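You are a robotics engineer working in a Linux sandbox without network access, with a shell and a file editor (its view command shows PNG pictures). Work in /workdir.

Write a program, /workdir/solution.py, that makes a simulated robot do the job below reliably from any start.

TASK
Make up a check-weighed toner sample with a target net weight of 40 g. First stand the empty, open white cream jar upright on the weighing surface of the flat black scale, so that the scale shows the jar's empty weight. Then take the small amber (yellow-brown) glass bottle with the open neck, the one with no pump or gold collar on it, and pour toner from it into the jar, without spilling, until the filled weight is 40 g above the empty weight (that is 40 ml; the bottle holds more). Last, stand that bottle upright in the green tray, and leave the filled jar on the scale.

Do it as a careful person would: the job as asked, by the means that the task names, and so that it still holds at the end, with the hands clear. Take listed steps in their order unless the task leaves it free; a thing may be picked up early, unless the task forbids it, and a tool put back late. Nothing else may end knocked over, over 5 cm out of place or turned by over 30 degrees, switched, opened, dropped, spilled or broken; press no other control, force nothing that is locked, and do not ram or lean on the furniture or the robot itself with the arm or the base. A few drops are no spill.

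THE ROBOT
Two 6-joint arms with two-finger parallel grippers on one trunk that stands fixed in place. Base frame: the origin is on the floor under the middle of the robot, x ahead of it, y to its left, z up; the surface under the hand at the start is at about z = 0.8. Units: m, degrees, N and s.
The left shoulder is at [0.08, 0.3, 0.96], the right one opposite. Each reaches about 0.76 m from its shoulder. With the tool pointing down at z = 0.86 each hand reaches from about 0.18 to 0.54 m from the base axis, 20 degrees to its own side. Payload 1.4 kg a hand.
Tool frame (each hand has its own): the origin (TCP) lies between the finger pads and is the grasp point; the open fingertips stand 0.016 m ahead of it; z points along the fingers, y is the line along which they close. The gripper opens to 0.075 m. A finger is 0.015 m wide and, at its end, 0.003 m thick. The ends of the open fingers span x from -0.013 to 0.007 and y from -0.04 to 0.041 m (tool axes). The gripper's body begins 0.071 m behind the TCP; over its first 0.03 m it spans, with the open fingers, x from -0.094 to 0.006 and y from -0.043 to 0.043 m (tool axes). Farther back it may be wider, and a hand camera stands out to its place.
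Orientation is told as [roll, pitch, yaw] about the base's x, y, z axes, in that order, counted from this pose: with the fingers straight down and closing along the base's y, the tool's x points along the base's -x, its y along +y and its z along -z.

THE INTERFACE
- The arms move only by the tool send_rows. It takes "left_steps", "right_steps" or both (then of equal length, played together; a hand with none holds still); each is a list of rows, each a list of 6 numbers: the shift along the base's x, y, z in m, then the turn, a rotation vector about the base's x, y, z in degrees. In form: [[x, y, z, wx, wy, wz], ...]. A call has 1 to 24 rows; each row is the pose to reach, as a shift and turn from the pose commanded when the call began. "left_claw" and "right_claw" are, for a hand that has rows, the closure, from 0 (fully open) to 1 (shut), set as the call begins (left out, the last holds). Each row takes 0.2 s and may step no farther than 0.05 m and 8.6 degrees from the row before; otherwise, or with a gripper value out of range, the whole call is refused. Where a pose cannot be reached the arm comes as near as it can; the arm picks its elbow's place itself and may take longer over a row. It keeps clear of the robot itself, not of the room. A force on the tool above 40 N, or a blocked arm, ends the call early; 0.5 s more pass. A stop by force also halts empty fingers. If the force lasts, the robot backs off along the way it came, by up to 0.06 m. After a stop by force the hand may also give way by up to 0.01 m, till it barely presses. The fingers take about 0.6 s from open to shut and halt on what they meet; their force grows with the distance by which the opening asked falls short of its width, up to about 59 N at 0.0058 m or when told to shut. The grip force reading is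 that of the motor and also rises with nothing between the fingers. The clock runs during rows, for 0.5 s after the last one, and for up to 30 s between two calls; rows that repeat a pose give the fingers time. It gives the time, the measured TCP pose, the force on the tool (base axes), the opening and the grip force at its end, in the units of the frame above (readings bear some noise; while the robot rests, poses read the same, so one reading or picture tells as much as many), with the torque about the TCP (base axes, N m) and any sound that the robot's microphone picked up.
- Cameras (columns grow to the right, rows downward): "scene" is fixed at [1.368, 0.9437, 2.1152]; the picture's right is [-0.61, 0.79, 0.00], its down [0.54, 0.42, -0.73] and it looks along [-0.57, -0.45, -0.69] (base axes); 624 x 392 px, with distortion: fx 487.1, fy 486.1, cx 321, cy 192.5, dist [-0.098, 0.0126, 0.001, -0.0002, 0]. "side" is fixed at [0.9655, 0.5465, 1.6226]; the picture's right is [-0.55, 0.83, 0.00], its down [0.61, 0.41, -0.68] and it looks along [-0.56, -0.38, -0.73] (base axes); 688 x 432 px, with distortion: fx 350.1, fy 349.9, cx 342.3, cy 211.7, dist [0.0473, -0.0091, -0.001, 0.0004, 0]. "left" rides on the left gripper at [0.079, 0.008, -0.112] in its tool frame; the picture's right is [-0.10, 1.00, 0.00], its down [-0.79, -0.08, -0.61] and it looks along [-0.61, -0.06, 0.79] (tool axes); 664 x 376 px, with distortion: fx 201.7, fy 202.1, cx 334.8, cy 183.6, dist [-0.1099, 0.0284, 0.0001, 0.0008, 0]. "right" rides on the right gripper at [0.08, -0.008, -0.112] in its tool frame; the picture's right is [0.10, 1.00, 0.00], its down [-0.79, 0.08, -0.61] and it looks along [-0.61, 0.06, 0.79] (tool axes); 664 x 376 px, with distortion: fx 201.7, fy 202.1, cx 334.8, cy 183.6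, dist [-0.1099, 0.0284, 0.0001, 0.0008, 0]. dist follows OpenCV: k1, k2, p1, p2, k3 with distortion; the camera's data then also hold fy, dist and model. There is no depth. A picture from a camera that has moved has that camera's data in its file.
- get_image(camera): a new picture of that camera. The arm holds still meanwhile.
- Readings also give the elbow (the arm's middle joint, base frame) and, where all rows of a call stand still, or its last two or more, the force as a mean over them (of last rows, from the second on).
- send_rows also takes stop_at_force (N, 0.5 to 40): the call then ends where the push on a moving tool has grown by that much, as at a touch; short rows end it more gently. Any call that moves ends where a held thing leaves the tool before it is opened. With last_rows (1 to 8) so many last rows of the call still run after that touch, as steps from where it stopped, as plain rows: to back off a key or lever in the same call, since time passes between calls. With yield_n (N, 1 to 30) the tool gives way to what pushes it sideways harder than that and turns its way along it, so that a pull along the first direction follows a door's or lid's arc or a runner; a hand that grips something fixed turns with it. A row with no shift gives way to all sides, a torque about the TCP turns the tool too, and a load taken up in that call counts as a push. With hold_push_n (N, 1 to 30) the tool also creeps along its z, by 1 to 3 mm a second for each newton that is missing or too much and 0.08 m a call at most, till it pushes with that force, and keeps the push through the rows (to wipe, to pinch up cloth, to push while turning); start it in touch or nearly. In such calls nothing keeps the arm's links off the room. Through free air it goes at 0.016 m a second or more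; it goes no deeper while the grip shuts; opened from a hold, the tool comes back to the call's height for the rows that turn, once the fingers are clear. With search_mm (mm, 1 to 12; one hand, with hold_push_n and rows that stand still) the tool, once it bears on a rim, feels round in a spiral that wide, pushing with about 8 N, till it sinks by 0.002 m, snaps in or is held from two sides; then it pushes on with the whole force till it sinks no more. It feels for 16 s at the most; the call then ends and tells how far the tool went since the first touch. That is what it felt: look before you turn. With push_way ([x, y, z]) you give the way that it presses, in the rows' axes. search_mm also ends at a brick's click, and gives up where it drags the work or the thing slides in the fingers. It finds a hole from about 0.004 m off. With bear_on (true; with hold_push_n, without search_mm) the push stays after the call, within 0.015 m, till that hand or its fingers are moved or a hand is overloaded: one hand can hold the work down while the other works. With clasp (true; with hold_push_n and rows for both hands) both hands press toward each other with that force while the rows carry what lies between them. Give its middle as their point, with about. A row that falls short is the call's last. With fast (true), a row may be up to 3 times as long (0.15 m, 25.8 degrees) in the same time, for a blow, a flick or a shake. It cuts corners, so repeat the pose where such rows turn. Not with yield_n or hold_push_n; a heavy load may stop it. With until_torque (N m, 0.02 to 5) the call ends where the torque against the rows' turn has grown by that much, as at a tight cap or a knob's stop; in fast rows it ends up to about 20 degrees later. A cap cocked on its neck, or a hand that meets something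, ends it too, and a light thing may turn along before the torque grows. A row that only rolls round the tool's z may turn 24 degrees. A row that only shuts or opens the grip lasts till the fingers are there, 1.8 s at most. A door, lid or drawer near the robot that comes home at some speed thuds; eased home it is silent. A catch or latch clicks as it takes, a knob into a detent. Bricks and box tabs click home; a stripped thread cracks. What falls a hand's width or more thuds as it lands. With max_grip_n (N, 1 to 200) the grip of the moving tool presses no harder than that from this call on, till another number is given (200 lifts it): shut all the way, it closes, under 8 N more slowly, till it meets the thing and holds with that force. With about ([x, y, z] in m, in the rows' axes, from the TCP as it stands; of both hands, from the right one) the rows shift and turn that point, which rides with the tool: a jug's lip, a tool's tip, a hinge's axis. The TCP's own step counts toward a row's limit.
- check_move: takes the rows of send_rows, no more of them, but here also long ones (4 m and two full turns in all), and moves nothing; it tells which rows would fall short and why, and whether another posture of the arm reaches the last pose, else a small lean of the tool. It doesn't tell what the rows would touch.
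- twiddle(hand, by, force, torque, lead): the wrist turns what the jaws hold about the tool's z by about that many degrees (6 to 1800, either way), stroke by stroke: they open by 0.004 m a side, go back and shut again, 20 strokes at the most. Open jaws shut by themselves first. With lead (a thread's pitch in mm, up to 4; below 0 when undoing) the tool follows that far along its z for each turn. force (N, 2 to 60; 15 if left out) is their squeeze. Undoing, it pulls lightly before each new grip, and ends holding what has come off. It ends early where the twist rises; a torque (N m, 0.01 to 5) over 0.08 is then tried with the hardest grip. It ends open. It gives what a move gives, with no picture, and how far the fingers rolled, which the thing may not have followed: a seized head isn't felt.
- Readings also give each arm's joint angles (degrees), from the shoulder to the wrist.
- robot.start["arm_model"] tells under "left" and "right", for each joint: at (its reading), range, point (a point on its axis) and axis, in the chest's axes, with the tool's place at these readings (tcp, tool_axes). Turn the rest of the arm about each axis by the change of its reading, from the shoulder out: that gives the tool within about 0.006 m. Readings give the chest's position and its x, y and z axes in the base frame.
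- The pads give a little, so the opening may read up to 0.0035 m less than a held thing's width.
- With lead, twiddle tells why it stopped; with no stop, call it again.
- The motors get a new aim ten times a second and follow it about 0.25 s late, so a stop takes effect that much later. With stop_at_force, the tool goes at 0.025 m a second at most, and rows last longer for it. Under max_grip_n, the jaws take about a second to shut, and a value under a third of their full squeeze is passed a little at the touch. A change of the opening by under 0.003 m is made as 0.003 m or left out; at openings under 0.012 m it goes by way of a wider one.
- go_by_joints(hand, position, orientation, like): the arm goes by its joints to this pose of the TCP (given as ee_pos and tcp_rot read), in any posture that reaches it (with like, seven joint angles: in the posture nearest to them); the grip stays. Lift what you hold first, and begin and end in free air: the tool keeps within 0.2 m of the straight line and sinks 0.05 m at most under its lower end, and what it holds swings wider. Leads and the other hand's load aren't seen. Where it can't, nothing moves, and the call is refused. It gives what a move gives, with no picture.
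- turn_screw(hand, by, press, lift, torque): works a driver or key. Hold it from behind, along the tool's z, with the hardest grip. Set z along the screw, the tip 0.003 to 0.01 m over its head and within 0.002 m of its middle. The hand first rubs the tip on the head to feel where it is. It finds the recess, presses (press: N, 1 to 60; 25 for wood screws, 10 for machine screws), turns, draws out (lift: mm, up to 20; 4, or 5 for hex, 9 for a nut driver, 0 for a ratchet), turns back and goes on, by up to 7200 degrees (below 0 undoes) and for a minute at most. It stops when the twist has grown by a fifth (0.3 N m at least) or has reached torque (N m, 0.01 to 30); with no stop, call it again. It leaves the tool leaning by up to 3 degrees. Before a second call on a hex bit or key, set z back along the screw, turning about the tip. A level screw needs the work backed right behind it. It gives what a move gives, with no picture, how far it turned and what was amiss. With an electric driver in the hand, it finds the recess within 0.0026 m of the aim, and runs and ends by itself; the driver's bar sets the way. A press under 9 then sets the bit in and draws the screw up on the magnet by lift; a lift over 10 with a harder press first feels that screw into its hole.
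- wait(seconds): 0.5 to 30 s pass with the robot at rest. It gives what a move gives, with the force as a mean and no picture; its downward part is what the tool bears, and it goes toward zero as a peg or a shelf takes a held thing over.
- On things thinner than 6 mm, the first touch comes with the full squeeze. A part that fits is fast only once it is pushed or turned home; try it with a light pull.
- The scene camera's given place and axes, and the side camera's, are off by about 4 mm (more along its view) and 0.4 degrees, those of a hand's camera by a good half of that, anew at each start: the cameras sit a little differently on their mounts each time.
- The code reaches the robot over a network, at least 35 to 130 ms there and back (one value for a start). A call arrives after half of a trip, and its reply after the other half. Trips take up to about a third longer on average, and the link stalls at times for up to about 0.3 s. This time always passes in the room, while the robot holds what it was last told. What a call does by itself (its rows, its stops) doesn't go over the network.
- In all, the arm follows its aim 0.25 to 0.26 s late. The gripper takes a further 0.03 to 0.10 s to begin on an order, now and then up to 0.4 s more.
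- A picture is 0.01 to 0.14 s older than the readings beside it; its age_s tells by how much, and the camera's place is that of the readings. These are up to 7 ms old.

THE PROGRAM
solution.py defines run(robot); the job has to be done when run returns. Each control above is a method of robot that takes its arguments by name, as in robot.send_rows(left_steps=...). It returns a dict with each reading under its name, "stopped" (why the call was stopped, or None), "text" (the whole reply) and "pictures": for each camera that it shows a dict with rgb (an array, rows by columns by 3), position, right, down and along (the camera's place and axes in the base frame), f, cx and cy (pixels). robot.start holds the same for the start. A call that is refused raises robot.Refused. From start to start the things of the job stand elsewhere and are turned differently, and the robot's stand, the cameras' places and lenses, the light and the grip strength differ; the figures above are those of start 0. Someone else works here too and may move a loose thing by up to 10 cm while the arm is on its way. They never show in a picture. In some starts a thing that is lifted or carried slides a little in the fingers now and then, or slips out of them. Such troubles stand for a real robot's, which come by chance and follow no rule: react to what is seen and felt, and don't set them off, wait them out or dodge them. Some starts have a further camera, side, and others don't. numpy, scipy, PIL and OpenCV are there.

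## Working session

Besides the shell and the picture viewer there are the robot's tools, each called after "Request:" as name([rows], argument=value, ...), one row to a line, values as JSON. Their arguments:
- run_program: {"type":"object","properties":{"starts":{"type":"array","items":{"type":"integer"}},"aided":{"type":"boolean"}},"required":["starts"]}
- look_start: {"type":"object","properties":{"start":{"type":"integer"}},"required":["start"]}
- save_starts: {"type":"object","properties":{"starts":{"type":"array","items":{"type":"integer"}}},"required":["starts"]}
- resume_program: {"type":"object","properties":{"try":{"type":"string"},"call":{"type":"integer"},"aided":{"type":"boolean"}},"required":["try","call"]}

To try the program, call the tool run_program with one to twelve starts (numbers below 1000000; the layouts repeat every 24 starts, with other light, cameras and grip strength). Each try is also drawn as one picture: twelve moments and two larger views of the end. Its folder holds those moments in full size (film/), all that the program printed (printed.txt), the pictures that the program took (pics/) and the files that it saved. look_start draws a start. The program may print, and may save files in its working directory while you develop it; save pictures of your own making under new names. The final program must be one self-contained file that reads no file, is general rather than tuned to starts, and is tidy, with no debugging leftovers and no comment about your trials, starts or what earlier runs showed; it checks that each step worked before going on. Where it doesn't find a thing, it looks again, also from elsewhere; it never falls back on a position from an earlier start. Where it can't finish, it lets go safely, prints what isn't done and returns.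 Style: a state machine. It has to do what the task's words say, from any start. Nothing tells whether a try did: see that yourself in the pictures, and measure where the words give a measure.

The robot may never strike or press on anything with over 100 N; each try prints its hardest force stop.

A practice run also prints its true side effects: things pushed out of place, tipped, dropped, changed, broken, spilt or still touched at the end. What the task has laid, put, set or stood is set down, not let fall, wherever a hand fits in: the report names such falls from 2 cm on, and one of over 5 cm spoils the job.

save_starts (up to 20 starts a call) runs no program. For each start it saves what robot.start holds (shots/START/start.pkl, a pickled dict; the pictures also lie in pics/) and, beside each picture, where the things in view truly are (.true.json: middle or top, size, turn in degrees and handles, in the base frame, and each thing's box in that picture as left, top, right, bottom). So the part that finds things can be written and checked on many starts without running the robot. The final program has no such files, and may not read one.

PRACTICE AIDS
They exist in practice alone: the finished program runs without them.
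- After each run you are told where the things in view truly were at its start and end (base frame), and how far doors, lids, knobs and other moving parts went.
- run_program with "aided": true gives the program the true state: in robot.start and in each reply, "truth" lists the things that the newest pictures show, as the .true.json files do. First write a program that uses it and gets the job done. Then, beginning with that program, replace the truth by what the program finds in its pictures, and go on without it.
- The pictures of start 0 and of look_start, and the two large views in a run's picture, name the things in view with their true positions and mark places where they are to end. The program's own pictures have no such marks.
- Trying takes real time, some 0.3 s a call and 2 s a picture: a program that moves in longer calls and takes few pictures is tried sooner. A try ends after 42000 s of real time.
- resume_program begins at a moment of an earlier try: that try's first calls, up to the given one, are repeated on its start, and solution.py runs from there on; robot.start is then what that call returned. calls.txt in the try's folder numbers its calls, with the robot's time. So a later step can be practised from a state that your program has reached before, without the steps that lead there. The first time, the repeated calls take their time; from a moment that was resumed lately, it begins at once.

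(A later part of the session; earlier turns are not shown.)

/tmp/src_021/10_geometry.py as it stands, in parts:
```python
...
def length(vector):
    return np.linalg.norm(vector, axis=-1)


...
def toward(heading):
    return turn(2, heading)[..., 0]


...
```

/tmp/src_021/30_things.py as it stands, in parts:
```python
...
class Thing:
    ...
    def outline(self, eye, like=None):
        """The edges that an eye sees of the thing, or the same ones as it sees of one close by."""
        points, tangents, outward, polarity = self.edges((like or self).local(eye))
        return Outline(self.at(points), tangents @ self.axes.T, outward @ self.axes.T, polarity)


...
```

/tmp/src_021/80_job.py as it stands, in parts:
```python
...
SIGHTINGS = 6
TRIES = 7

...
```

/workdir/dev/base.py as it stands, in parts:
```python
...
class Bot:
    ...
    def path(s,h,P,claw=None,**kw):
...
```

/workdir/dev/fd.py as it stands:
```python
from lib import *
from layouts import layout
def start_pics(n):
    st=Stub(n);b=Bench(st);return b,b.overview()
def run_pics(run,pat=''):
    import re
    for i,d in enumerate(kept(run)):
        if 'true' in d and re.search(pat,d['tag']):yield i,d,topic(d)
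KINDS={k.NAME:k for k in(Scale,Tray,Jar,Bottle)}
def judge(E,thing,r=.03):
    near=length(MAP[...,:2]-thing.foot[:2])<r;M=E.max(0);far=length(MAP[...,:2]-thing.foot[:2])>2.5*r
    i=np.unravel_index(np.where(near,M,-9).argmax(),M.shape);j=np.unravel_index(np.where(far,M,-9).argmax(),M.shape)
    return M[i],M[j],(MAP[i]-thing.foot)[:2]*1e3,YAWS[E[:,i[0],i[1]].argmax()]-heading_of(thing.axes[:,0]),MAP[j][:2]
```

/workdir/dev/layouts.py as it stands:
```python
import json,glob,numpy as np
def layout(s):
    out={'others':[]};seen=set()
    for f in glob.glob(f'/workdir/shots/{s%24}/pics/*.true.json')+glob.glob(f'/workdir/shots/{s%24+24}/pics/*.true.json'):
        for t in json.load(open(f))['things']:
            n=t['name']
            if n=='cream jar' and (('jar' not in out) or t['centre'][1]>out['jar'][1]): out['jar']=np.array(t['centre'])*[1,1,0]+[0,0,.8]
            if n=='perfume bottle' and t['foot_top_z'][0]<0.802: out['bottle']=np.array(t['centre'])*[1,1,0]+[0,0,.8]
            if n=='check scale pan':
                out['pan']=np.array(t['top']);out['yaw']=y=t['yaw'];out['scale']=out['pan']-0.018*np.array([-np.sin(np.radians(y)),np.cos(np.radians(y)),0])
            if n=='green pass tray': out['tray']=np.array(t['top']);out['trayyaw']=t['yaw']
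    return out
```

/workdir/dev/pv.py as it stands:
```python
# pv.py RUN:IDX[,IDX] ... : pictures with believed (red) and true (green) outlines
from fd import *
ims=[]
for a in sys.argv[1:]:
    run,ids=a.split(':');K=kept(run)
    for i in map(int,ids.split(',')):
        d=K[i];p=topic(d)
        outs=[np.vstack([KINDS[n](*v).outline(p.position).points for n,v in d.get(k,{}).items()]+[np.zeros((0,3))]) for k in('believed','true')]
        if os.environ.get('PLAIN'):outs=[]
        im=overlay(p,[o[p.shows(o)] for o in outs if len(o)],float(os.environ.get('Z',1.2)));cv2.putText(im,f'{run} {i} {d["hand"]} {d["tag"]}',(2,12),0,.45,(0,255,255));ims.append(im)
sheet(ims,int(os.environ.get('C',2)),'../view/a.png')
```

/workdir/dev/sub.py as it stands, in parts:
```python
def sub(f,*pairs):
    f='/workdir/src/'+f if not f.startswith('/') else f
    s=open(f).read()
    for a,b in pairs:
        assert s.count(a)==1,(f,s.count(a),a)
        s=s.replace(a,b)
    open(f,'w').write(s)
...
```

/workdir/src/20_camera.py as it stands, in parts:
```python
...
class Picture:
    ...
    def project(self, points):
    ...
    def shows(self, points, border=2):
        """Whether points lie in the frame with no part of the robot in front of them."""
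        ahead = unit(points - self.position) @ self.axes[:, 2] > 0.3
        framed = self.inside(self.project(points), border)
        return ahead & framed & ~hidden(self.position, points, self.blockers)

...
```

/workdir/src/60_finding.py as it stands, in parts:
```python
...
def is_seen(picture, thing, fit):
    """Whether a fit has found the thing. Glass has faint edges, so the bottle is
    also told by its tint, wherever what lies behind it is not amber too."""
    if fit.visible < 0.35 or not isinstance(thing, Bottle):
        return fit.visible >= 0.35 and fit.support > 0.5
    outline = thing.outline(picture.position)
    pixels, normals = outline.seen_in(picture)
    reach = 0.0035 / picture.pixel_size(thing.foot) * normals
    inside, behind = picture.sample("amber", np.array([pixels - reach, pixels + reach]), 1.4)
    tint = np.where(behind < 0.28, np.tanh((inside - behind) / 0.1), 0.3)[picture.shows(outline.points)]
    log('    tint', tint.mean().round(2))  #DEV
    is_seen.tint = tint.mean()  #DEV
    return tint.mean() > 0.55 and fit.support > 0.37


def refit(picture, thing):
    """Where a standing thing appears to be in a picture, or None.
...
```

```bash
cd /workdir/dev; sed -i 's/gap=\[0-9.\]\* \*\$/gap=[0-9.]* *$/' lg; ./lg 023_start110 'STATE pick_jar' 170 | grep -E 'STATE pick|TROUBLE|track err|off centre|refit|plan take|FOUND' | sed 's/  */ /g' | paste -sd' ' | sed 's/STATE/\n&/g'; grep -h -A1 'off centre' ../runs/023_start*/log.txt | grep -o 'F=.*' | paste -sd' '
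```

```text
STATE pick_jar 125.6  plan take the jar right 0.01 (45, 14, 67) [ 5. -3. 129. 15. 90. -1.]  refit jar 0.92 1.0 [-0.2 1.9 0. -1.1 -0.3]  track err 29 [1.1 2.3 1.1]  refit jar 0.77 1.0 [ 1.8 -0.2 0. -2.3 0.1]  track err 30 [-0.7 2.5 2.3]  refit jar 0.62 1.0 [ 0.5 -0.2 -0. -2.4 0.1]  track err 31 [-1.2 2.6 2.4]  refit jar 0.51 1.0 [-1.3 -0.1 -0. -3.3 -0.2]  track err 32 [0.2 2.7 3.3]  refit jar 0.49 1.0 [ 0. 0.6 -0. -2.9 -0. ] TROUBLE the jar is not seen where it was  refit jar 0.88 1.0 [ 4.8 -3.9 0. -0.2 -0.1]  refit jar 0.92 1.0 [10.5 12.7 0. -0.1 -0.5]  FOUND jar 37 [ 0.4801 -0.2656 0.8 ] -180 [ 1. 4. -0.] 0 
STATE pick_jar 153.8  plan take the jar right 0.1 (56, 14, 82) [ 20. 7. 116. 30. 120. 42.]  refit jar 0.92 1.0 [ 0. 1.9 -0. -0.5 -0. ]  track err 38 [0.8 1.7 0.5]  refit jar 0.83 1.0 [ 0.4 -1.2 0. -1.3 -0.1]  track err 39 [0.5 2.9 1.3]  refit jar 0.65 1.0 [ 0.5 -0.1 -0. -1.5 -0. ]  track err 40 [-0. 3. 1.5]  refit jar 0.49 1.0 [-0.5 0.6 0. -1.7 -0.1] TROUBLE the jar is not seen where it was  refit jar 0.9 1.0 [ 5. 5.2 0. -0.4 -0.4]  refit jar 0.85 1.0 [ 0.4 -3.8 0. -0.2 -0. ]  FOUND jar 45 [ 0.4802 -0.2643 0.8 ] -180 [ 1. 2. -0.] 0 
STATE pick_jar 183.7  plan take the jar right 0.1 (56, 14, 67) [ -9. 6. 116. 29. 61. -44.]  refit jar 0.88 1.0 [-0. -2.3 0. -1.8 -0.4]  track err 46 [0.8 4.7 1.8]  refit jar 0.9 1.0 [ 0.5 3.4 0. -2.5 -0.3]  track err 47 [0.4 1.2 2.5]  refit jar 0.62 1.0 [ 1.9 1.3 0. -2.7 0.1]  track err 48 [-1.6 -0.1 2.7]  refit jar 0.69 1.0 [-0.4 0.1 -0. -2.6 -0.2]  track err 49 [-1.1 -0.2 2.6]  refit jar 0.44 1.0 [-3. -1.8 -0. 2.5 0.3] TROUBLE the jar is not seen where it was  refit jar 0.85 1.0 [ 5.1 0.1 0. 0. -0.3]  refit jar 0.83 1.0 [ 1.3 3.9 0. -0.9 -0.5]  FOUND jar 54 [ 0.4807 -0.2655 0.8 ] -180 [ 0. 4. -0.] 0 
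STATE pick_jar 214.9  plan take the jar right 0.28 (34, 14, 53) [ 23. 22. 95. 54. 129. 74.]  refit jar 0.88 1.0 [ 0.3 2. -0. -0.3 0.1]  track err 55 [0. 1.5 0.3]  refit jar 0.79 1.0 [-0.4 -1.3 0. -0.6 -0. ]  track err 56 [0.4 2.8 0.6]  refit jar 0.79 1.0 [ 0.3 -1.2 0. -1.3 0.1]  track err 57 [0.1 4. 1.3]  refit jar 0.49 1.0 [-0.4 1.3 0. -1.7 -0.2] TROUBLE the jar is not seen where it was  refit jar 0.83 1.0 [ 2.5 3.2 0. -0. -0.3]  refit jar 0.79 1.0 [ 4.1 1.7 0.1 -1. -0.5]  FOUND jar 62 [ 0.4783 -0.2675 0.8 ] -180 [ 1. 4. -0.] 0 
STATE pick_jar 243.7  plan take the jar right 0.28 (34, 14, 56) [-14. 21. 96. 54. 51. -76.]  refit jar 0.94 1.0 [ 0.3 0.4 0. -2.2 -0.4]  track err 63 [0.4 3.1 2.2]  refit jar 0.79 1.0 [ 0.3 3.7 -0. -3.2 -0.2]  track err 64 [ 0.1 -0.6 3.2]  refit jar 0.77 1.0 [ 0.1 -0.1 0. -3. -0.3]  track err 65 [-0.1 -0.4 3. ]  refit jar 0.49 1.0 [-0.2 -0.4 -0. -1.7 -0. ] TROUBLE the jar is not seen where it was  refit jar 0.85 1.0 [ 5.2 -0.7 0. 0.2 -0.3]  refit jar 0.83 1.0 [ 2. 1.7 0. -0.3 -0.4]  FOUND jar 70 [ 0.4761 -0.267 0.8 ] -180 [ 1. 4. -0.] 0 
STATE pick_jar 269.5  plan take the jar right 0.29 (34, 15, 50) [ -7. -8. 141. 1. 68. -21.]  refit jar 0.85 1.0 [-0.6 -0. 0. -1.8 -0.3]  track err 71 [1.5 4. 1.8]  refit jar 0.85 1.0 [ 0.3 2.7 -0. -2.3 -0.2]  track err 72 [1.1 1.3 2.3]  refit jar 0.56 1.0 [ 0.6 0.7 0. -2.7 -0.2]  track err 73 [0.6 0.6 2.7]  refit jar 0.59 1.0 [ 0.9 0.5 0. -2.1 -0.1]  track err 74 [-0.3 0.1 2.1]  refit jar 0.62 1.0 [-2.3 -1.5 0. -3.2 0. ]  track err 75 [2. 1.6 3.2]  off centre [ 0.0026 -0.0002 -0.0014]  refit jar 0.9 1.0 [3. 1. 0. 1.9 0.2]  track err 82 [-1.2 -2.3 -1.9] 
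STATE pick_bottle 325.9  plan take the bottle left 0.1 (45, 11, 116) [ -3. 9. 130. -14. 88. 0.]  refit bottle 0.52 1.0 [ 2.1 1.3 -0. 0.3 -0.6] TROUBLE the bottle is not seen where it was  refit bottle 0.48 1.0 [-16.6 1.6 -0.2 -1.3 -0.6]  refit bottle 0.57 1.0 [ -3.2 -16.4 -0.1 -1.1 -0.7]  FOUND bottle 92 [0.5776 0.3176 0.8 ] 180 [-1. -3. -0.] 0 
STATE pick_bottle 344.9  plan take the bottle left 0.18 (50, 11, 112) [-18. 17. 117. 1. 52. -30.]  refit bottle 0.52 1.0 [ 3. 0.7 -0. -1.6 -0. ]  track err 93 [-3.6 -3.3 1.6]  refit bottle 0.63 1.0 [-2.5 -2.8 0. -1.1 -0.2]  track err 94 [-1.1 -0.5 1.1]  refit bottle 0.67 1.0 [-0.6 0.4 -0. -0.9 -0.1]  track err 95 [-0.5 -0.9 0.9]  refit bottle 0.62 1.0 [ 0.1 -0.2 -0. -0.7 -0. ]  track err 96 [-0.6 -0.7 0.7]  refit bottle 0.63 1.0 [-0.6 0.8 -0. -0.6 -0.1]  track err 97 [-0.1 -1.5 0.6]  off centre [ 0.0014 0.0002 -0.0013]
F=31.7 gap=0.0662  F=45.0 gap=0.0425  F=31.2 gap=0.0657  F=51.9 gap=0.0426  F=29.9 gap=0.0669  F=40.1 gap=0.0429  F=34.1 gap=0.0669  F=45.5 gap=0.0423  F=33.9 gap=0.065  F=44.7 gap=0.0428  F=30.5 gap=0.0648  F=43.9 gap=0.0416  F=31.9 gap=0.0672  F=52.8 gap=0.0423  F=31.1 gap=0.0658  F=31.6 gap=0.0655  F=31.1 gap=0.0656  F=42.7 gap=0.0417 
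```

```bash
cd /workdir/dev && Z=1.1 python pv.py 023_start110:33,41,50,87; ./lg 023_start110 'STATE pick_bottle' 6; echo; for k in jar bottle; do cat ../runs/01[5-7]_*/log.txt ../runs/02[123]_*/log.txt | grep "refit $k" | awk '{h[int($3*20)]++} END{for(i=0;i<=20;i++) if(h[i]) printf "%.2f:%d ",i/20,h[i]; print ""}'; done;  cat ../runs/01[5-7]_*/log.txt ../runs/02[123]_*/log.txt | grep "tint" | awk '{h[int($2*20+20)]++} END{for(i=0;i<=40;i++) if(h[i]) printf "%.2f:%d ",i/20-1,h[i]; print ""}'
```

```text
STATE pick_bottle 325.9
  plan take the bottle left 0.1 (45, 11, 116) [ -3.   9. 130. -14.  88.   0.]
  refit bottle 0.52 1.0 [ 2.1  1.3 -0.   0.3 -0.6]
    tint 0.51
TROUBLE the bottle is not seen where it was
STATE recover 331.6

0.05:4 0.10:2 0.15:4 0.20:2 0.30:1 0.40:1 0.45:4 0.50:9 0.55:8 0.60:11 0.65:24 0.70:29 0.75:76 0.80:79 0.85:112 0.90:213 0.95:22 1.00:3 
0.10:1 0.15:5 0.20:32 0.25:61 0.30:44 0.35:67 0.40:130 0.45:140 0.50:184 0.55:132 0.60:83 0.65:23 0.70:5 0.75:1 
0.25:3 0.30:35 0.35:36 0.40:40 0.45:67 0.50:27 0.55:18 0.60:17 0.65:26 0.70:52 0.75:43 0.80:70 0.85:126 0.90:186 0.95:161 1.00:1 
```

View /workdir/view/a.png

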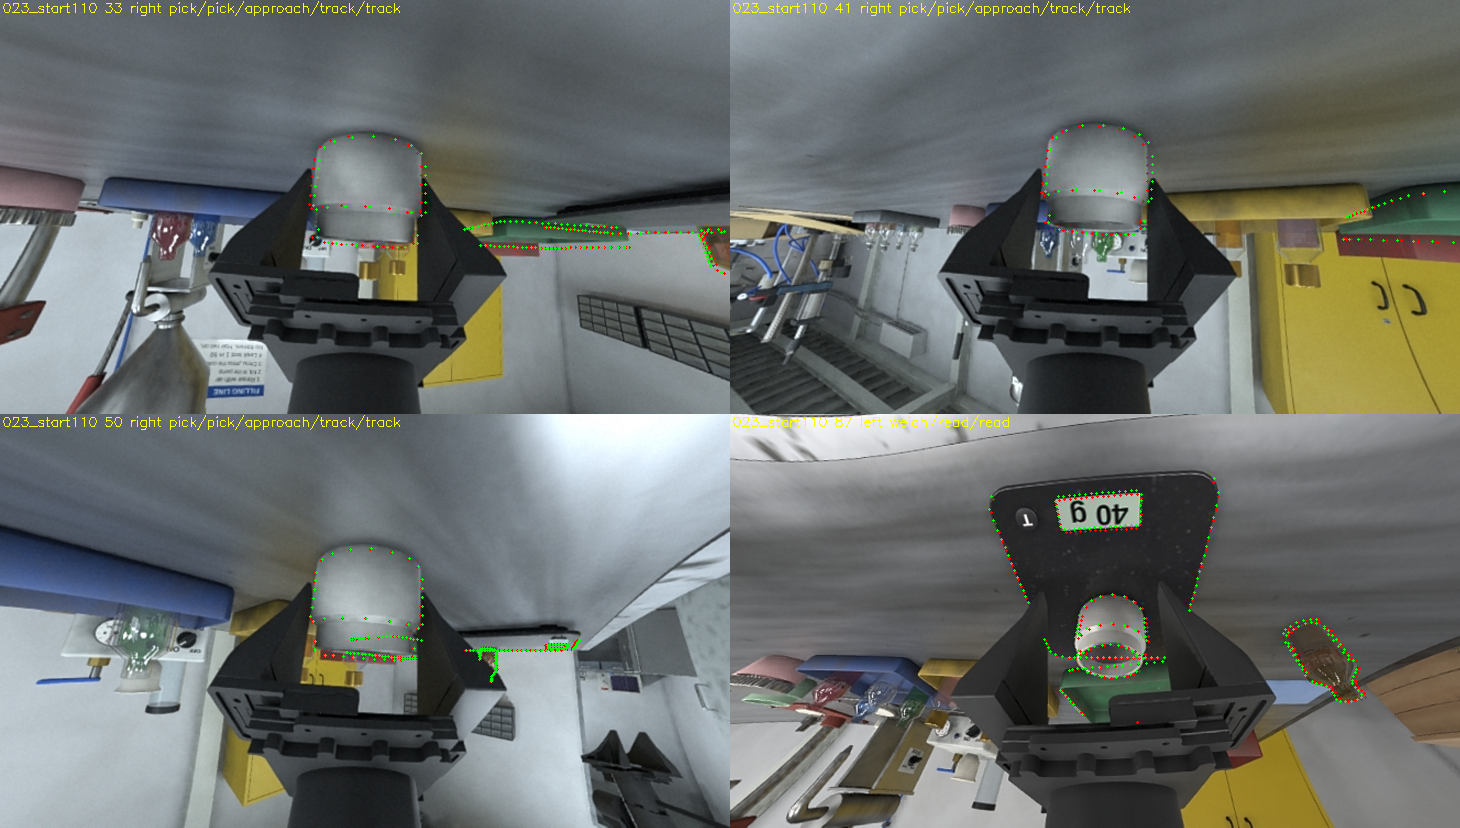

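```bash
cd /workdir/dev && cat > k1.py <<'EOF'
from fd import *
import lib
runs=sorted(os.path.basename(r) for r in glob.glob('../runs/01[5-7]_*')+glob.glob('../runs/02[13]_*'))[int(sys.argv[1])::2]
rng=np.random.default_rng(1);rows=[]
_is=lib.is_seen
def spy(p,t,f):
    _is.tint=0;r=_is(p,t,f);spy.v=(f.support,f.visible,_is.tint,t);return r
lib.is_seen=spy
for run in runs:
    for i,d,p in run_pics(run,'track'):
        for name,K in(('jar',Jar),('bottle',Bottle)):
            if name not in d['believed'] or name not in d['true']:continue
            b,t=K(*d['believed'][name]),K(*d['true'][name])
            if length(b.foot-p.position)>.3 or length(b.foot-t.foot)>.015 or not p.shows(b.outline(p.position).points).mean()>.9 or abs(p.project(b.foot)[0]-332)>150:continue
            for k in range(3):
                g=b if k==0 else K(b.foot+rng.uniform(.04,.1)*toward(rng.uniform(0,360)),b.axes)
                if length((g.foot-p.position)[:2])<.06:continue
                spy.tint=0;refit(p,g);s,v,_,f=spy.v
                if v>.35:rows.append((run,i,name,k>0,s,float(spy.tint),float(length(f.foot-t.foot)),float(length(g.foot-p.position))))
pickle.dump(rows,open(f'/tmp/k1_{sys.argv[1]}.pkl','wb'))
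EOF
(python k1.py 0 & python k1.py 1; wait); cat > k2.py <<'EOF'
import pickle,numpy as np
R=pickle.load(open('/tmp/k1_0.pkl','rb'))+pickle.load(open('/tmp/k1_1.pkl','rb'))
for near in(0,1):
  for neg in(0,1):
    s=np.array([r[4] for r in R if r[2]=='jar' and (r[6]>.015)==neg and (r[7]<.18)==near]);print('jar near',near,'neg',neg,len(s),np.percentile(s,[0,1,5,50,90,95,99,100]).round(2))
for neg in(0,1):
    a=np.array([r[4:6] for r in R if r[2]=='bottle' and (r[6]>.015)==neg]);print('bottle neg',neg,len(a))
    H=np.histogram2d(a[:,0],a[:,1],[np.r_[0,np.arange(.25,.61,.05),1],np.r_[-1,np.arange(.3,.91,.05),1.1]])[0].astype(int);print(H)
EOF
python k2.py
```

```text
jar near 0 neg 0 216 [0.5  0.55 0.67 0.9  0.94 0.94 0.96 0.98]
jar near 0 neg 1 420 [0.02 0.04 0.07 0.21 0.33 0.38 0.44 0.67]
jar near 1 neg 0 87 [0.44 0.44 0.49 0.75 0.84 0.9  0.91 0.92]
jar near 1 neg 1 154 [0.03 0.04 0.06 0.17 0.25 0.29 0.37 0.4 ]
bottle neg 0 266
[[ 0  0  0  0  0  0  0  0  0  0  0  0  0  0]
 [ 0  0  0  0  0  0  0  0  0  0  0  0  0  0]
 [ 0  0  0  1  0  0  0  0  0  0  0  0  0  0]
 [ 0  0  0  0  0  1  0  0  0  2  0  1  0  1]
 [ 0  0  0  0  0  0  0  0  2  4  1  5  3  8]
 [ 0  0  0  0  0  1  2  1  1  3  5  4  7 15]
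 [ 0  0  0  0  0  1  4  1  4  6  2  4 16 36]
 [ 0  0  0  0  0  0  3  2  4  5  2  7  9 23]
 [ 0  0  0  0  1  0  6  0  0  3  4  3 10 42]]
bottle neg 1 467
[[196   6   3   0   2   2   1   0   0   0   0   0   0   0]
 [ 67   2   4   2   3   1   0   0   0   0   0   0   0   0]
 [ 52   5   3   5   2   3   2   0   1   0   0   0   0   0]
 [ 25   2   1   7   5   2   8   0   1   0   1   0   0   0]
 [ 11   0   2   4   4   2   2   1   1   0   0   0   0   0]
 [  2   1   0   0   1   1   3   0   1   1   0   1   0   0]
 [  1   0   2   1   0   0   1   2   0   0   3   0   0   0]
 [  1   0   0   0   0   0   0   0   0   1   1   0   0   0]
 [  0   0   0   0   0   0   0   0   1   0   0   0   1   0]]
```

```bash
cd /workdir/dev && cat > /tmp/e4.py <<'EOF'
from sub import *
sub('60_finding.py',
('''    """Whether a fit has found the thing. Glass has faint edges, so the bottle is
    also told by its tint, wherever what lies behind it is not amber too."""
    if fit.visible < 0.35 or not isinstance(thing, Bottle):
        return fit.visible >= 0.35 and fit.support > 0.5
''','''    """Whether a fit has found the thing. Rounded edges look soft from close by. Glass has faint
    edges, so the bottle is also told by its tint, wherever what lies behind it is not amber too."""
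    if fit.visible < 0.35:
        return False
    if not isinstance(thing, Bottle):
        return fit.support > np.interp(length(thing.foot - picture.position), [0.15, 0.25], [0.36, 0.5])
'''))
sub('80_job.py',('TRIES = 7','TRIES = 10'))
EOF
PYTHONPATH=. python /tmp/e4.py && ./build.sh && python fake.py 3
```

```text
The empty jar weighs 40 g.
Done: the jar on the scale holds 41 g, and the bottle stands in the tray.
3 sim 244.9 cpu 10
```

Request:
run_program(starts=[120,122,124,126,129,131,133,134,136,138,141,142], aided=true)

```text
start 120: the program ran to its end; ended at 329 s after 277 calls; force stops 0; side effects: none; picture: runs/024_start120/film.png
truly, at the start (base frame, m): cream jar middle [0.33, -0.179, 0.828], turned -165.0 degrees; check scale pan top [0.43, 0.145, 0.818], turned -95.0 degrees; perfume bottle middle [0.366, 0.388, 0.844], turned 100.0 degrees; green pass tray top [0.731, 0.15, 0.804], turned 70.0 degrees; perfume bottle middle [0.559, -0.31, 0.848], turned 67.0 degrees; check scale middle [0.412, 0.146, 0.809], turned -95.0 degrees; perfume bottle middle [0.547, -0.429, 0.848], turned 47.0 degrees; bottle tray middle [0.593, -0.373, 0.817], turned -95.0 degrees; check scale tare button middle [0.321, 0.1, 0.819], slid to -0.0 (shut 0.0, open 0.002); bottle collar middle [0.578, -0.166, 0.892], turned -125.0 degrees; crimped bottle middle [0.578, -0.166, 0.851], turned -125.0 degrees; perfume bottle middle [0.639, -0.317, 0.848], turned 172.0 degrees; perfume bottle middle [0.627, -0.437, 0.848], turned 110.0 degrees; jar lid middle [0.523, -0.577, 0.851], turned 55.0 degrees; collar tray middle [0.619, -0.104, 0.817], turned -95.0 degrees; cream jar middle [0.523, -0.577, 0.828], turned 55.0 degrees
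truly, at the end (base frame, m): cream jar middle [0.434, 0.142, 0.846], turned -128.0 degrees; check scale pan top [0.43, 0.145, 0.818], turned -95.0 degrees; perfume bottle middle [0.716, 0.156, 0.848], turned 108.0 degrees; green pass tray top [0.731, 0.15, 0.804], turned 70.0 degrees; jar lid middle [0.523, -0.577, 0.851], turned 55.0 degrees; cream jar middle [0.523, -0.577, 0.828], turned 55.0 degrees; perfume bottle middle [0.547, -0.429, 0.848], turned 47.0 degrees; perfume bottle middle [0.559, -0.31, 0.848], turned 67.0 degrees; perfume bottle middle [0.627, -0.437, 0.848], turned 110.0 degrees; bottle tray middle [0.593, -0.373, 0.817], turned -95.0 degrees; cream jar middle [0.602, -0.701, 0.828], turned -47.0 degrees; perfume bottle middle [0.639, -0.317, 0.848], turned 172.0 degrees; check scale middle [0.412, 0.146, 0.809], turned -95.0 degrees
truly, parts that move: check scale tare button slides from 0 (shut) to 2 (open) mm: -0 at the start, -0 to -0 on the way, -0 at the end
The empty jar weighs 40 g.
Done: the jar on the scale holds 41 g, and the bottle stands in the tray.

start 122: the program ran to its end; ended at 361 s after 301 calls; force stops 0; side effects: none; picture: runs/024_start122/film.png
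truly, at the start (base frame, m): cream jar middle [0.452, -0.266, 0.828], turned -168.0 degrees; check scale pan top [0.483, 0.035, 0.818], turned -91.0 degrees; perfume bottle middle [0.494, 0.3, 0.844], turned -10.0 degrees; green pass tray top [0.75, 0.078, 0.804], turned 179.0 degrees; bottle collar middle [0.654, -0.264, 0.892], turned -121.0 degrees; crimped bottle middle [0.654, -0.264, 0.851], turned -121.0 degrees; perfume bottle middle [0.646, -0.409, 0.848], turned 71.0 degrees; check scale middle [0.465, 0.035, 0.809], turned -91.0 degrees; check scale tare button middle [0.378, -0.018, 0.819], slid to -0.0 (shut 0.0, open 0.002); bottle collar middle [0.657, -0.134, 0.892], turned -173.0 degrees; crimped bottle middle [0.657, -0.134, 0.851], turned -173.0 degrees; collar tray middle [0.69, -0.2, 0.817], turned -91.0 degrees; perfume bottle middle [0.643, -0.529, 0.848], turned 52.0 degrees; bottle tray middle [0.685, -0.47, 0.817], turned -91.0 degrees; bottle collar middle [0.725, -0.2, 0.892], turned -15.0 degrees; crimped bottle middle [0.725, -0.2, 0.851], turned -15.0 degrees
truly, at the end (base frame, m): cream jar middle [0.482, 0.031, 0.846], turned -132.0 degrees; perfume bottle middle [0.708, 0.097, 0.848], turned 3.0 degrees; green pass tray top [0.75, 0.078, 0.804], turned 179.0 degrees; perfume bottle middle [0.643, -0.529, 0.848], turned 52.0 degrees; perfume bottle middle [0.646, -0.409, 0.848], turned 71.0 degrees; jar lid middle [0.63, -0.679, 0.851], turned 60.0 degrees; cream jar middle [0.63, -0.679, 0.828], turned 60.0 degrees; bottle tray middle [0.685, -0.47, 0.817], turned -91.0 degrees; bottle collar middle [0.654, -0.264, 0.892], turned -121.0 degrees
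truly, parts that move: check scale tare button slides from 0 (shut) to 2 (open) mm: -0 at the start, -0 to -0 on the way, -0 at the end
The empty jar weighs 40 g.
pick_bottle: the bottle is not seen where it was
Done: the jar on the scale holds 41 g, and the bottle stands in the tray.

start 124: the program ran to its end; ended at 364 s after 293 calls; force stops 0; side effects: none; picture: runs/024_start124/film.png
truly, at the start (base frame, m): cream jar middle [0.32, -0.169, 0.828], turned 94.0 degrees; check scale pan top [0.442, 0.027, 0.818], turned -96.0 degrees; perfume bottle middle [0.416, 0.18, 0.844], turned -44.0 degrees; green pass tray top [0.705, 0.05, 0.804], turned 170.0 degrees; bottle collar middle [0.585, -0.286, 0.892], turned -126.0 degrees; crimped bottle middle [0.585, -0.286, 0.851], turned -126.0 degrees; perfume bottle middle [0.564, -0.429, 0.848], turned 66.0 degrees; bottle collar middle [0.599, -0.157, 0.892], turned -178.0 degrees; crimped bottle middle [0.599, -0.157, 0.851], turned -178.0 degrees; collar tray middle [0.627, -0.225, 0.817], turned -96.0 degrees; bottle collar middle [0.662, -0.229, 0.892], turned -20.0 degrees; crimped bottle middle [0.662, -0.229, 0.851], turned -20.0 degrees; check scale middle [0.424, 0.029, 0.809], turned -96.0 degrees; perfume bottle middle [0.643, -0.438, 0.848], turned 171.0 degrees; bottle tray middle [0.597, -0.493, 0.817], turned -96.0 degrees; perfume bottle middle [0.55, -0.548, 0.848], turned 47.0 degrees
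truly, at the end (base frame, m): cream jar middle [0.442, 0.021, 0.846], turned 121.0 degrees; check scale pan top [0.442, 0.027, 0.818], turned -96.0 degrees; perfume bottle middle [0.684, 0.071, 0.848], turned -31.0 degrees; green pass tray top [0.705, 0.05, 0.804], turned 170.0 degrees; perfume bottle middle [0.55, -0.548, 0.848], turned 47.0 degrees; jar lid middle [0.523, -0.696, 0.851], turned 54.0 degrees; perfume bottle middle [0.564, -0.429, 0.848], turned 66.0 degrees; cream jar middle [0.523, -0.696, 0.828], turned 54.0 degrees; bottle tray middle [0.597, -0.493, 0.817], turned -96.0 degrees; perfume bottle middle [0.63, -0.557, 0.848], turned 109.0 degrees; bottle collar middle [0.585, -0.286, 0.892], turned -126.0 degrees; perfume bottle middle [0.643, -0.438, 0.848], turned 171.0 degrees; crimped bottle middle [0.585, -0.286, 0.851], turned -126.0 degrees
truly, parts that move: check scale tare button slides from 0 (shut) to 2 (open) mm: -0 at the start, -0 to -0 on the way, -0 at the end
The empty jar weighs 40 g.
Done: the jar on the scale holds 41 g, and the bottle stands in the tray.

start 126: the program ran to its end; ended at 465 s after 386 calls; force stops 0; side effects: none; picture: runs/024_start126/film.png
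truly, at the start (base frame, m): cream jar middle [0.651, -0.236, 0.828], turned 9.0 degrees; check scale pan top [0.613, -0.043, 0.818], turned -51.0 degrees; perfume bottle middle [0.43, 0.262, 0.844], turned 20.0 degrees; green pass tray top [0.746, 0.163, 0.804], turned -135.0 degrees; check scale tare button middle [0.567, -0.152, 0.819], slid to -0.0 (shut 0.0, open 0.002); wiping cloth middle [0.619, 0.338, 0.801], its own corners [[0.591, 0.444, 0.801], [0.59, 0.443, 0.803], [0.713, 0.288, 0.803], [0.716, 0.289, 0.801]], 54% lying open; check scale middle [0.599, -0.055, 0.809], turned -51.0 degrees
truly, at the end (base frame, m): cream jar middle [0.585, -0.041, 0.846], turned -31.0 degrees; check scale pan top [0.613, -0.043, 0.818], turned -51.0 degrees; perfume bottle middle [0.71, 0.142, 0.848], turned -18.0 degrees; green pass tray top [0.746, 0.163, 0.804], turned -135.0 degrees; wiping cloth middle [0.619, 0.338, 0.801], its own corners [[0.591, 0.444, 0.801], [0.59, 0.443, 0.803], [0.713, 0.288, 0.803], [0.716, 0.289, 0.801]], 54% lying open
truly, parts that move: check scale tare button slides from 0 (shut) to 2 (open) mm: -0 at the start, -0 to -0 on the way, -0 at the end
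pick_jar: the jar is not seen where it was
The empty jar weighs 40 g.
pick_bottle: the bottle is not seen where it was
pick_bottle: the bottle is not seen where it was
Done: the jar on the scale holds 40 g, and the bottle stands in the tray.

start 129: the program ran to its end; ended at 346 s after 284 calls; force stops 0; side effects: none; picture: runs/024_start129/film.png
truly, at the start (base frame, m): cream jar middle [0.304, -0.116, 0.828], turned -54.0 degrees; check scale pan top [0.425, 0.036, 0.818], turned -96.0 degrees; perfume bottle middle [0.39, 0.358, 0.844], turned -148.0 degrees; green pass tray top [0.694, 0.045, 0.804], turned -105.0 degrees; bottle collar middle [0.573, -0.274, 0.892], turned -125.0 degrees; crimped bottle middle [0.573, -0.274, 0.851], turned -125.0 degrees; perfume bottle middle [0.554, -0.418, 0.848], turned 67.0 degrees; bottle collar middle [0.585, -0.145, 0.892], turned -177.0 degrees; collar tray middle [0.614, -0.213, 0.817], turned -96.0 degrees; crimped bottle middle [0.585, -0.145, 0.851], turned -177.0 degrees; bottle collar middle [0.649, -0.216, 0.892], turned -19.0 degrees; crimped bottle middle [0.649, -0.216, 0.851], turned -19.0 degrees; perfume bottle middle [0.634, -0.426, 0.848], turned 172.0 degrees; check scale middle [0.407, 0.038, 0.809], turned -96.0 degrees; bottle tray middle [0.588, -0.482, 0.817], turned -96.0 degrees; perfume bottle middle [0.542, -0.538, 0.848], turned 47.0 degrees
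truly, at the end (base frame, m): cream jar middle [0.428, 0.033, 0.846], turned -30.0 degrees; check scale pan top [0.425, 0.036, 0.818], turned -96.0 degrees; perfume bottle middle [0.685, 0.06, 0.848], turned -142.0 degrees; green pass tray top [0.694, 0.045, 0.804], turned -105.0 degrees; perfume bottle middle [0.542, -0.538, 0.848], turned 47.0 degrees; jar lid middle [0.518, -0.686, 0.851], turned 55.0 degrees; perfume bottle middle [0.554, -0.418, 0.848], turned 67.0 degrees; cream jar middle [0.518, -0.686, 0.828], turned 55.0 degrees; bottle tray middle [0.588, -0.482, 0.817], turned -96.0 degrees; perfume bottle middle [0.622, -0.545, 0.848], turned 110.0 degrees; bottle collar middle [0.573, -0.274, 0.892], turned -125.0 degrees; perfume bottle middle [0.634, -0.426, 0.848], turned 172.0 degrees; crimped bottle middle [0.573, -0.274, 0.851], turned -125.0 degrees
truly, parts that move: check scale tare button slides from 0 (shut) to 2 (open) mm: -0 at the start, -0 to -0 on the way, -0 at the end
The empty jar weighs 40 g.
Done: the jar on the scale holds 41 g, and the bottle stands in the tray.

start 131: the program ran to its end; ended at 363 s after 318 calls; force stops 0; side effects: none; picture: runs/024_start131/film.png
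truly, at the start (base frame, m): cream jar middle [0.341, -0.276, 0.828], turned 67.0 degrees; check scale pan top [0.423, -0.016, 0.818], turned -87.0 degrees; perfume bottle middle [0.469, 0.303, 0.844], turned 12.0 degrees; green pass tray top [0.701, -0.001, 0.804], turned -3.0 degrees; bottle collar middle [0.614, -0.303, 0.892], turned -117.0 degrees; crimped bottle middle [0.614, -0.303, 0.851], turned -117.0 degrees; check scale tare button middle [0.322, -0.076, 0.819], slid to -0.0 (shut 0.0, open 0.002); bottle collar middle [0.608, -0.173, 0.892], turned -169.0 degrees; crimped bottle middle [0.608, -0.173, 0.851], turned -169.0 degrees; collar tray middle [0.646, -0.236, 0.817], turned -87.0 degrees; perfume bottle middle [0.616, -0.448, 0.848], turned 75.0 degrees; wiping cloth middle [0.657, 0.285, 0.801], its own corners [[0.698, 0.387, 0.801], [0.696, 0.387, 0.803], [0.703, 0.189, 0.803], [0.705, 0.188, 0.801]], 54% lying open; check scale middle [0.405, -0.017, 0.809], turned -87.0 degrees; bottle collar middle [0.681, -0.234, 0.892], turned -11.0 degrees; crimped bottle middle [0.681, -0.234, 0.851], turned -11.0 degrees; perfume bottle middle [0.696, -0.444, 0.848], turned -180.0 degrees
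truly, at the end (base frame, m): cream jar middle [0.43, -0.015, 0.846], turned 62.0 degrees; check scale pan top [0.423, -0.016, 0.818], turned -87.0 degrees; perfume bottle middle [0.671, 0.002, 0.848], turned -22.0 degrees; green pass tray top [0.701, -0.001, 0.804], turned -3.0 degrees; perfume bottle middle [0.616, -0.448, 0.848], turned 75.0 degrees; perfume bottle middle [0.622, -0.568, 0.848], turned 56.0 degrees; bottle collar middle [0.614, -0.303, 0.892], turned -117.0 degrees; jar lid middle [0.619, -0.718, 0.851], turned 63.0 degrees; bottle tray middle [0.659, -0.506, 0.817], turned -87.0 degrees; crimped bottle middle [0.614, -0.303, 0.851], turned -117.0 degrees; cream jar middle [0.619, -0.718, 0.828], turned 63.0 degrees; perfume bottle middle [0.696, -0.444, 0.848], turned -180.0 degrees; perfume bottle middle [0.701, -0.564, 0.848], turned 119.0 degrees
truly, parts that move: check scale tare button slides from 0 (shut) to 2 (open) mm: -0 at the start, -0 to -0 on the way, -0 at the end
pick_jar: the jar has slid in the right hand
pick_jar: the jar has slid in the right hand
The empty jar weighs 40 g.
Done: the jar on the scale holds 41 g, and the bottle stands in the tray.

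start 133: the program ran to its end; ended at 395 s after 302 calls; force stops 0; side effects: none; picture: runs/024_start133/film.png
truly, at the start (base frame, m): cream jar middle [0.351, -0.227, 0.828], turned 142.0 degrees; check scale pan top [0.43, 0.034, 0.818], turned -85.0 degrees; perfume bottle middle [0.336, 0.263, 0.844], turned -121.0 degrees; green pass tray top [0.696, 0.096, 0.804], turned 32.0 degrees; bottle collar middle [0.633, -0.243, 0.892], turned -114.0 degrees; crimped bottle middle [0.633, -0.243, 0.851], turned -114.0 degrees; perfume bottle middle [0.641, -0.388, 0.848], turned 78.0 degrees; wiping cloth middle [0.649, 0.346, 0.801], its own corners [[0.685, 0.45, 0.801], [0.684, 0.449, 0.803], [0.699, 0.252, 0.803], [0.702, 0.251, 0.801]], 54% lying open; check scale middle [0.412, 0.033, 0.809], turned -85.0 degrees; check scale tare button middle [0.331, -0.03, 0.819], slid to -0.0 (shut 0.0, open 0.002); bottle collar middle [0.621, -0.114, 0.892], turned -167.0 degrees; crimped bottle middle [0.621, -0.114, 0.851], turned -167.0 degrees; collar tray middle [0.662, -0.175, 0.817], turned -85.0 degrees; bottle collar middle [0.697, -0.172, 0.892], turned -9.0 degrees; crimped bottle middle [0.697, -0.172, 0.851], turned -9.0 degrees; perfume bottle middle [0.653, -0.507, 0.848], turned 58.0 degrees
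truly, at the end (base frame, m): cream jar middle [0.434, 0.041, 0.846], turned 155.0 degrees; check scale pan top [0.43, 0.034, 0.818], turned -85.0 degrees; perfume bottle middle [0.663, 0.05, 0.848], turned -141.0 degrees; green pass tray top [0.696, 0.096, 0.804], turned 32.0 degrees; perfume bottle middle [0.653, -0.507, 0.848], turned 58.0 degrees; perfume bottle middle [0.641, -0.388, 0.848], turned 78.0 degrees; jar lid middle [0.656, -0.658, 0.851], turned 66.0 degrees; cream jar middle [0.656, -0.658, 0.828], turned 66.0 degrees; bottle tray middle [0.687, -0.444, 0.817], turned -85.0 degrees; bottle collar middle [0.633, -0.243, 0.892], turned -114.0 degrees
truly, parts that move: check scale tare button slides from 0 (shut) to 2 (open) mm: -0 at the start, -0 to -0 on the way, -0 at the end
pick_jar: the jar is not seen where it was
The empty jar weighs 40 g.
pour: the left arm found no clear route
Done: the jar on the scale holds 40 g, and the bottle stands in the tray.

start 134: the program ran to its end; ended at 317 s after 258 calls; force stops 0; side effects: none; picture: runs/024_start134/film.png
truly, at the start (base frame, m): cream jar middle [0.481, -0.262, 0.828], turned 162.0 degrees; check scale pan top [0.506, 0.076, 0.818], turned -93.0 degrees; perfume bottle middle [0.577, 0.315, 0.844], turned 143.0 degrees; green pass tray top [0.725, 0.11, 0.804], turned 97.0 degrees; check scale middle [0.488, 0.077, 0.809], turned -93.0 degrees; perfume bottle middle [0.652, -0.374, 0.848], turned 69.0 degrees; bottle collar middle [0.666, -0.229, 0.892], turned -123.0 degrees; crimped bottle middle [0.666, -0.229, 0.851], turned -123.0 degrees; check scale tare button middle [0.399, 0.027, 0.819], slid to -0.0 (shut 0.0, open 0.002); perfume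 bottle middle [0.645, -0.493, 0.848], turned 50.0 degrees; bottle tray middle [0.689, -0.436, 0.817], turned -93.0 degrees; bottle collar middle [0.673, -0.099, 0.892], turned -175.0 degrees; collar tray middle [0.704, -0.166, 0.817], turned -93.0 degrees; crimped bottle middle [0.673, -0.099, 0.851], turned -175.0 degrees; perfume bottle middle [0.732, -0.378, 0.848], turned 174.0 degrees; bottle collar middle [0.739, -0.168, 0.892], turned -17.0 degrees
truly, at the end (base frame, m): cream jar middle [0.509, 0.075, 0.846], turned -161.0 degrees; check scale pan top [0.506, 0.076, 0.818], turned -93.0 degrees; perfume bottle middle [0.708, 0.141, 0.848], turned 148.0 degrees; green pass tray top [0.725, 0.11, 0.804], turned 97.0 degrees; jar lid middle [0.627, -0.643, 0.851], turned 57.0 degrees; perfume bottle middle [0.645, -0.493, 0.848], turned 50.0 degrees; cream jar middle [0.627, -0.643, 0.828], turned 57.0 degrees; perfume bottle middle [0.652, -0.374, 0.848], turned 69.0 degrees
truly, parts that move: check scale tare button slides from 0 (shut) to 2 (open) mm: -0 at the start, -0 to -0 on the way, -0 at the end
The empty jar weighs 40 g.
pick_bottle: the bottle is not seen where it was
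Done: the jar on the scale holds 39 g, and the bottle stands in the tray.

start 136: the program ran to its end; ended at 382 s after 324 calls; force stops 0; side effects: none; picture: runs/024_start136/film.png
truly, at the start (base frame, m): cream jar middle [0.73, -0.216, 0.828], turned 35.0 degrees; check scale pan top [0.599, 0.043, 0.818], turned -51.0 degrees; perfume bottle middle [0.335, 0.255, 0.844], turned -137.0 degrees; green pass tray top [0.755, 0.273, 0.804], turned -136.0 degrees; wiping cloth middle [0.606, 0.424, 0.801], its own corners [[0.578, 0.531, 0.801], [0.577, 0.53, 0.803], [0.7, 0.375, 0.803], [0.703, 0.375, 0.801]], 54% lying open; check scale tare button middle [0.554, -0.065, 0.819], slid to -0.0 (shut 0.0, open 0.002); check scale middle [0.586, 0.032, 0.809], turned -51.0 degrees; pass tray middle [0.755, 0.273, 0.817], turned -136.0 degrees
truly, at the end (base frame, m): cream jar middle [0.577, 0.046, 0.846], turned 62.0 degrees; check scale pan top [0.599, 0.043, 0.818], turned -51.0 degrees; perfume bottle middle [0.737, 0.276, 0.848], turned -83.0 degrees; green pass tray top [0.755, 0.273, 0.804], turned -136.0 degrees; wiping cloth middle [0.606, 0.424, 0.801], its own corners [[0.578, 0.531, 0.801], [0.577, 0.53, 0.803], [0.7, 0.375, 0.803], [0.703, 0.375, 0.801]], 54% lying open
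truly, parts that move: check scale tare button slides from 0 (shut) to 2 (open) mm: -0 at the start, -0 to -0 on the way, -0 at the end
The empty jar weighs 40 g.
Done: the jar on the scale holds 40 g, and the bottle stands in the tray.

start 138: the program ran to its end; ended at 354 s after 283 calls; force stops 0; side effects: none; picture: runs/024_start138/film.png
truly, at the start (base frame, m): cream jar middle [0.322, -0.141, 0.828], turned -158.0 degrees; check scale pan top [0.424, 0.045, 0.818], turned -92.0 degrees; perfume bottle middle [0.386, 0.181, 0.844], turned 149.0 degrees; green pass tray top [0.707, 0.065, 0.804], turned -9.0 degrees; bottle collar middle [0.589, -0.257, 0.892], turned -122.0 degrees; crimped bottle middle [0.589, -0.257, 0.851], turned -122.0 degrees; perfume bottle middle [0.578, -0.402, 0.848], turned 70.0 degrees; bottle collar middle [0.594, -0.127, 0.892], turned -174.0 degrees; collar tray middle [0.626, -0.193, 0.817], turned -92.0 degrees; check scale middle [0.406, 0.046, 0.809], turned -92.0 degrees; crimped bottle middle [0.594, -0.127, 0.851], turned -174.0 degrees; bottle tray middle [0.615, -0.463, 0.817], turned -92.0 degrees; bottle collar middle [0.661, -0.195, 0.892], turned -16.0 degrees; perfume bottle middle [0.658, -0.405, 0.848], turned 175.0 degrees; perfume bottle middle [0.573, -0.521, 0.848], turned 51.0 degrees; crimped bottle middle [0.661, -0.195, 0.851], turned -16.0 degrees
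truly, at the end (base frame, m): cream jar middle [0.43, 0.041, 0.846], turned -110.0 degrees; perfume bottle middle [0.683, 0.066, 0.848], turned 178.0 degrees; green pass tray top [0.707, 0.065, 0.804], turned -9.0 degrees; perfume bottle middle [0.573, -0.521, 0.848], turned 51.0 degrees; jar lid middle [0.557, -0.671, 0.851], turned 58.0 degrees; perfume bottle middle [0.578, -0.402, 0.848], turned 70.0 degrees; cream jar middle [0.557, -0.671, 0.828], turned 58.0 degrees; bottle tray middle [0.615, -0.463, 0.817], turned -92.0 degrees; perfume bottle middle [0.653, -0.525, 0.848], turned 114.0 degrees; bottle collar middle [0.589, -0.257, 0.892], turned -122.0 degrees; perfume bottle middle [0.658, -0.405, 0.848], turned 175.0 degrees; crimped bottle middle [0.589, -0.257, 0.851], turned -122.0 degrees
truly, parts that move: check scale tare button slides from 0 (shut) to 2 (open) mm: -0 at the start, -0 to -0 on the way, -0 at the end
The empty jar weighs 40 g.
Done: the jar on the scale holds 40 g, and the bottle stands in the tray.

start 141: the program ran to its end; ended at 315 s after 285 calls; force stops 0; side effects: none; picture: runs/024_start141/film.png
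truly, at the start (base frame, m): cream jar middle [0.381, -0.517, 0.828], turned 144.0 degrees; check scale pan top [0.49, -0.209, 0.818], turned -93.0 degrees; perfume bottle middle [0.593, 0.111, 0.844], turned 114.0 degrees; green pass tray top [0.769, -0.176, 0.804], turned 77.0 degrees; check scale tare button middle [0.383, -0.258, 0.819], slid to -0.0 (shut 0.0, open 0.002); perfume bottle middle [0.635, -0.659, 0.848], turned 69.0 degrees; wiping cloth middle [0.755, 0.065, 0.801], its own corners [[0.806, 0.163, 0.801], [0.805, 0.162, 0.803], [0.79, -0.035, 0.803], [0.792, -0.036, 0.801]], 54% lying open
truly, at the end (base frame, m): cream jar middle [0.484, -0.213, 0.846], turned -168.0 degrees; check scale pan top [0.49, -0.209, 0.818], turned -93.0 degrees; perfume bottle middle [0.746, -0.234, 0.848], turned 101.0 degrees; green pass tray top [0.769, -0.176, 0.804], turned 77.0 degrees; check scale tare button middle [0.383, -0.258, 0.819], slid to -0.0 (shut 0.0, open 0.002); bottle collar middle [0.649, -0.514, 0.892], turned -123.0 degrees; crimped bottle middle [0.649, -0.514, 0.851], turned -123.0 degrees; bottle collar middle [0.657, -0.385, 0.892], turned -175.0 degrees; perfume bottle middle [0.635, -0.659, 0.848], turned 69.0 degrees; check scale middle [0.472, -0.208, 0.809], turned -93.0 degrees; crimped bottle middle [0.657, -0.385, 0.851], turned -175.0 degrees; bottle collar middle [0.723, -0.454, 0.892], turned -17.0 degrees; collar tray middle [0.688, -0.452, 0.817], turned -93.0 degrees
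truly, parts that move: check scale tare button slides from 0 (shut) to 2 (open) mm: -0 at the start, -0 to -0 on the way, -0 at the end
The empty jar weighs 40 g.
Done: the jar on the scale holds 40 g, and the bottle stands in the tray.

start 142: the program ran to its end; ended at 642 s after 519 calls; force stops 0; side effects: none; picture: runs/024_start142/film.png
truly, at the start (base frame, m): cream jar middle [0.435, -0.253, 0.828], turned 136.0 degrees; check scale pan top [0.479, -0.008, 0.818], turned -94.0 degrees; perfume bottle middle [0.349, 0.286, 0.845], turned 167.0 degrees; green pass tray top [0.73, -0.04, 0.804], turned 176.0 degrees; bottle collar middle [0.636, -0.314, 0.892], turned -123.0 degrees; crimped bottle middle [0.636, -0.314, 0.851], turned -123.0 degrees; check scale tare button middle [0.371, -0.056, 0.819], slid to -0.0 (shut 0.0, open 0.002); bottle collar middle [0.644, -0.184, 0.892], turned -176.0 degrees; crimped bottle middle [0.644, -0.184, 0.851], turned -176.0 degrees; perfume bottle middle [0.621, -0.458, 0.848], turned 69.0 degrees; collar tray middle [0.675, -0.251, 0.817], turned -94.0 degrees; check scale middle [0.461, -0.007, 0.809], turned -94.0 degrees; bottle collar middle [0.71, -0.254, 0.892], turned -18.0 degrees; crimped bottle middle [0.71, -0.254, 0.851], turned -18.0 degrees; perfume bottle middle [0.701, -0.464, 0.848], turned 174.0 degrees; bottle tray middle [0.657, -0.521, 0.817], turned -94.0 degrees
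truly, at the end (base frame, m): cream jar middle [0.482, -0.009, 0.846], turned 133.0 degrees; check scale pan top [0.479, -0.008, 0.818], turned -94.0 degrees; perfume bottle middle [0.666, -0.001, 0.848], turned 178.0 degrees; green pass tray top [0.73, -0.04, 0.804], turned 176.0 degrees; perfume bottle middle [0.613, -0.578, 0.848], turned 49.0 degrees; perfume bottle middle [0.621, -0.458, 0.848], turned 69.0 degrees; jar lid middle [0.593, -0.727, 0.851], turned 57.0 degrees; cream jar middle [0.593, -0.727, 0.828], turned 57.0 degrees; bottle collar middle [0.636, -0.314, 0.892], turned -123.0 degrees; bottle tray middle [0.657, -0.521, 0.817], turned -94.0 degrees; crimped bottle middle [0.636, -0.314, 0.851], turned -123.0 degrees; perfume bottle middle [0.693, -0.583, 0.848], turned 112.0 degrees; perfume bottle middle [0.701, -0.464, 0.848], turned 174.0 degrees
truly, parts that move: check scale tare button slides from 0 (shut) to 2 (open) mm: -0 at the start, -0 to -0 on the way, -0 at the end
pick_jar: the jar is not seen where it was
The empty jar weighs 40 g.
pick_bottle: the bottle slipped out of the right hand
pick_bottle: the bottle slipped out of the right hand
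pick_bottle: the bottle is not seen where it was
pick_bottle: the bottle is not seen where it was
pick_bottle: the bottle is not seen where it was
pick_bottle: the bottle is not seen where it was
pick_bottle: the bottle is not seen where it was
Done: the jar on the scale holds 41 g, and the bottle stands in the tray.
```

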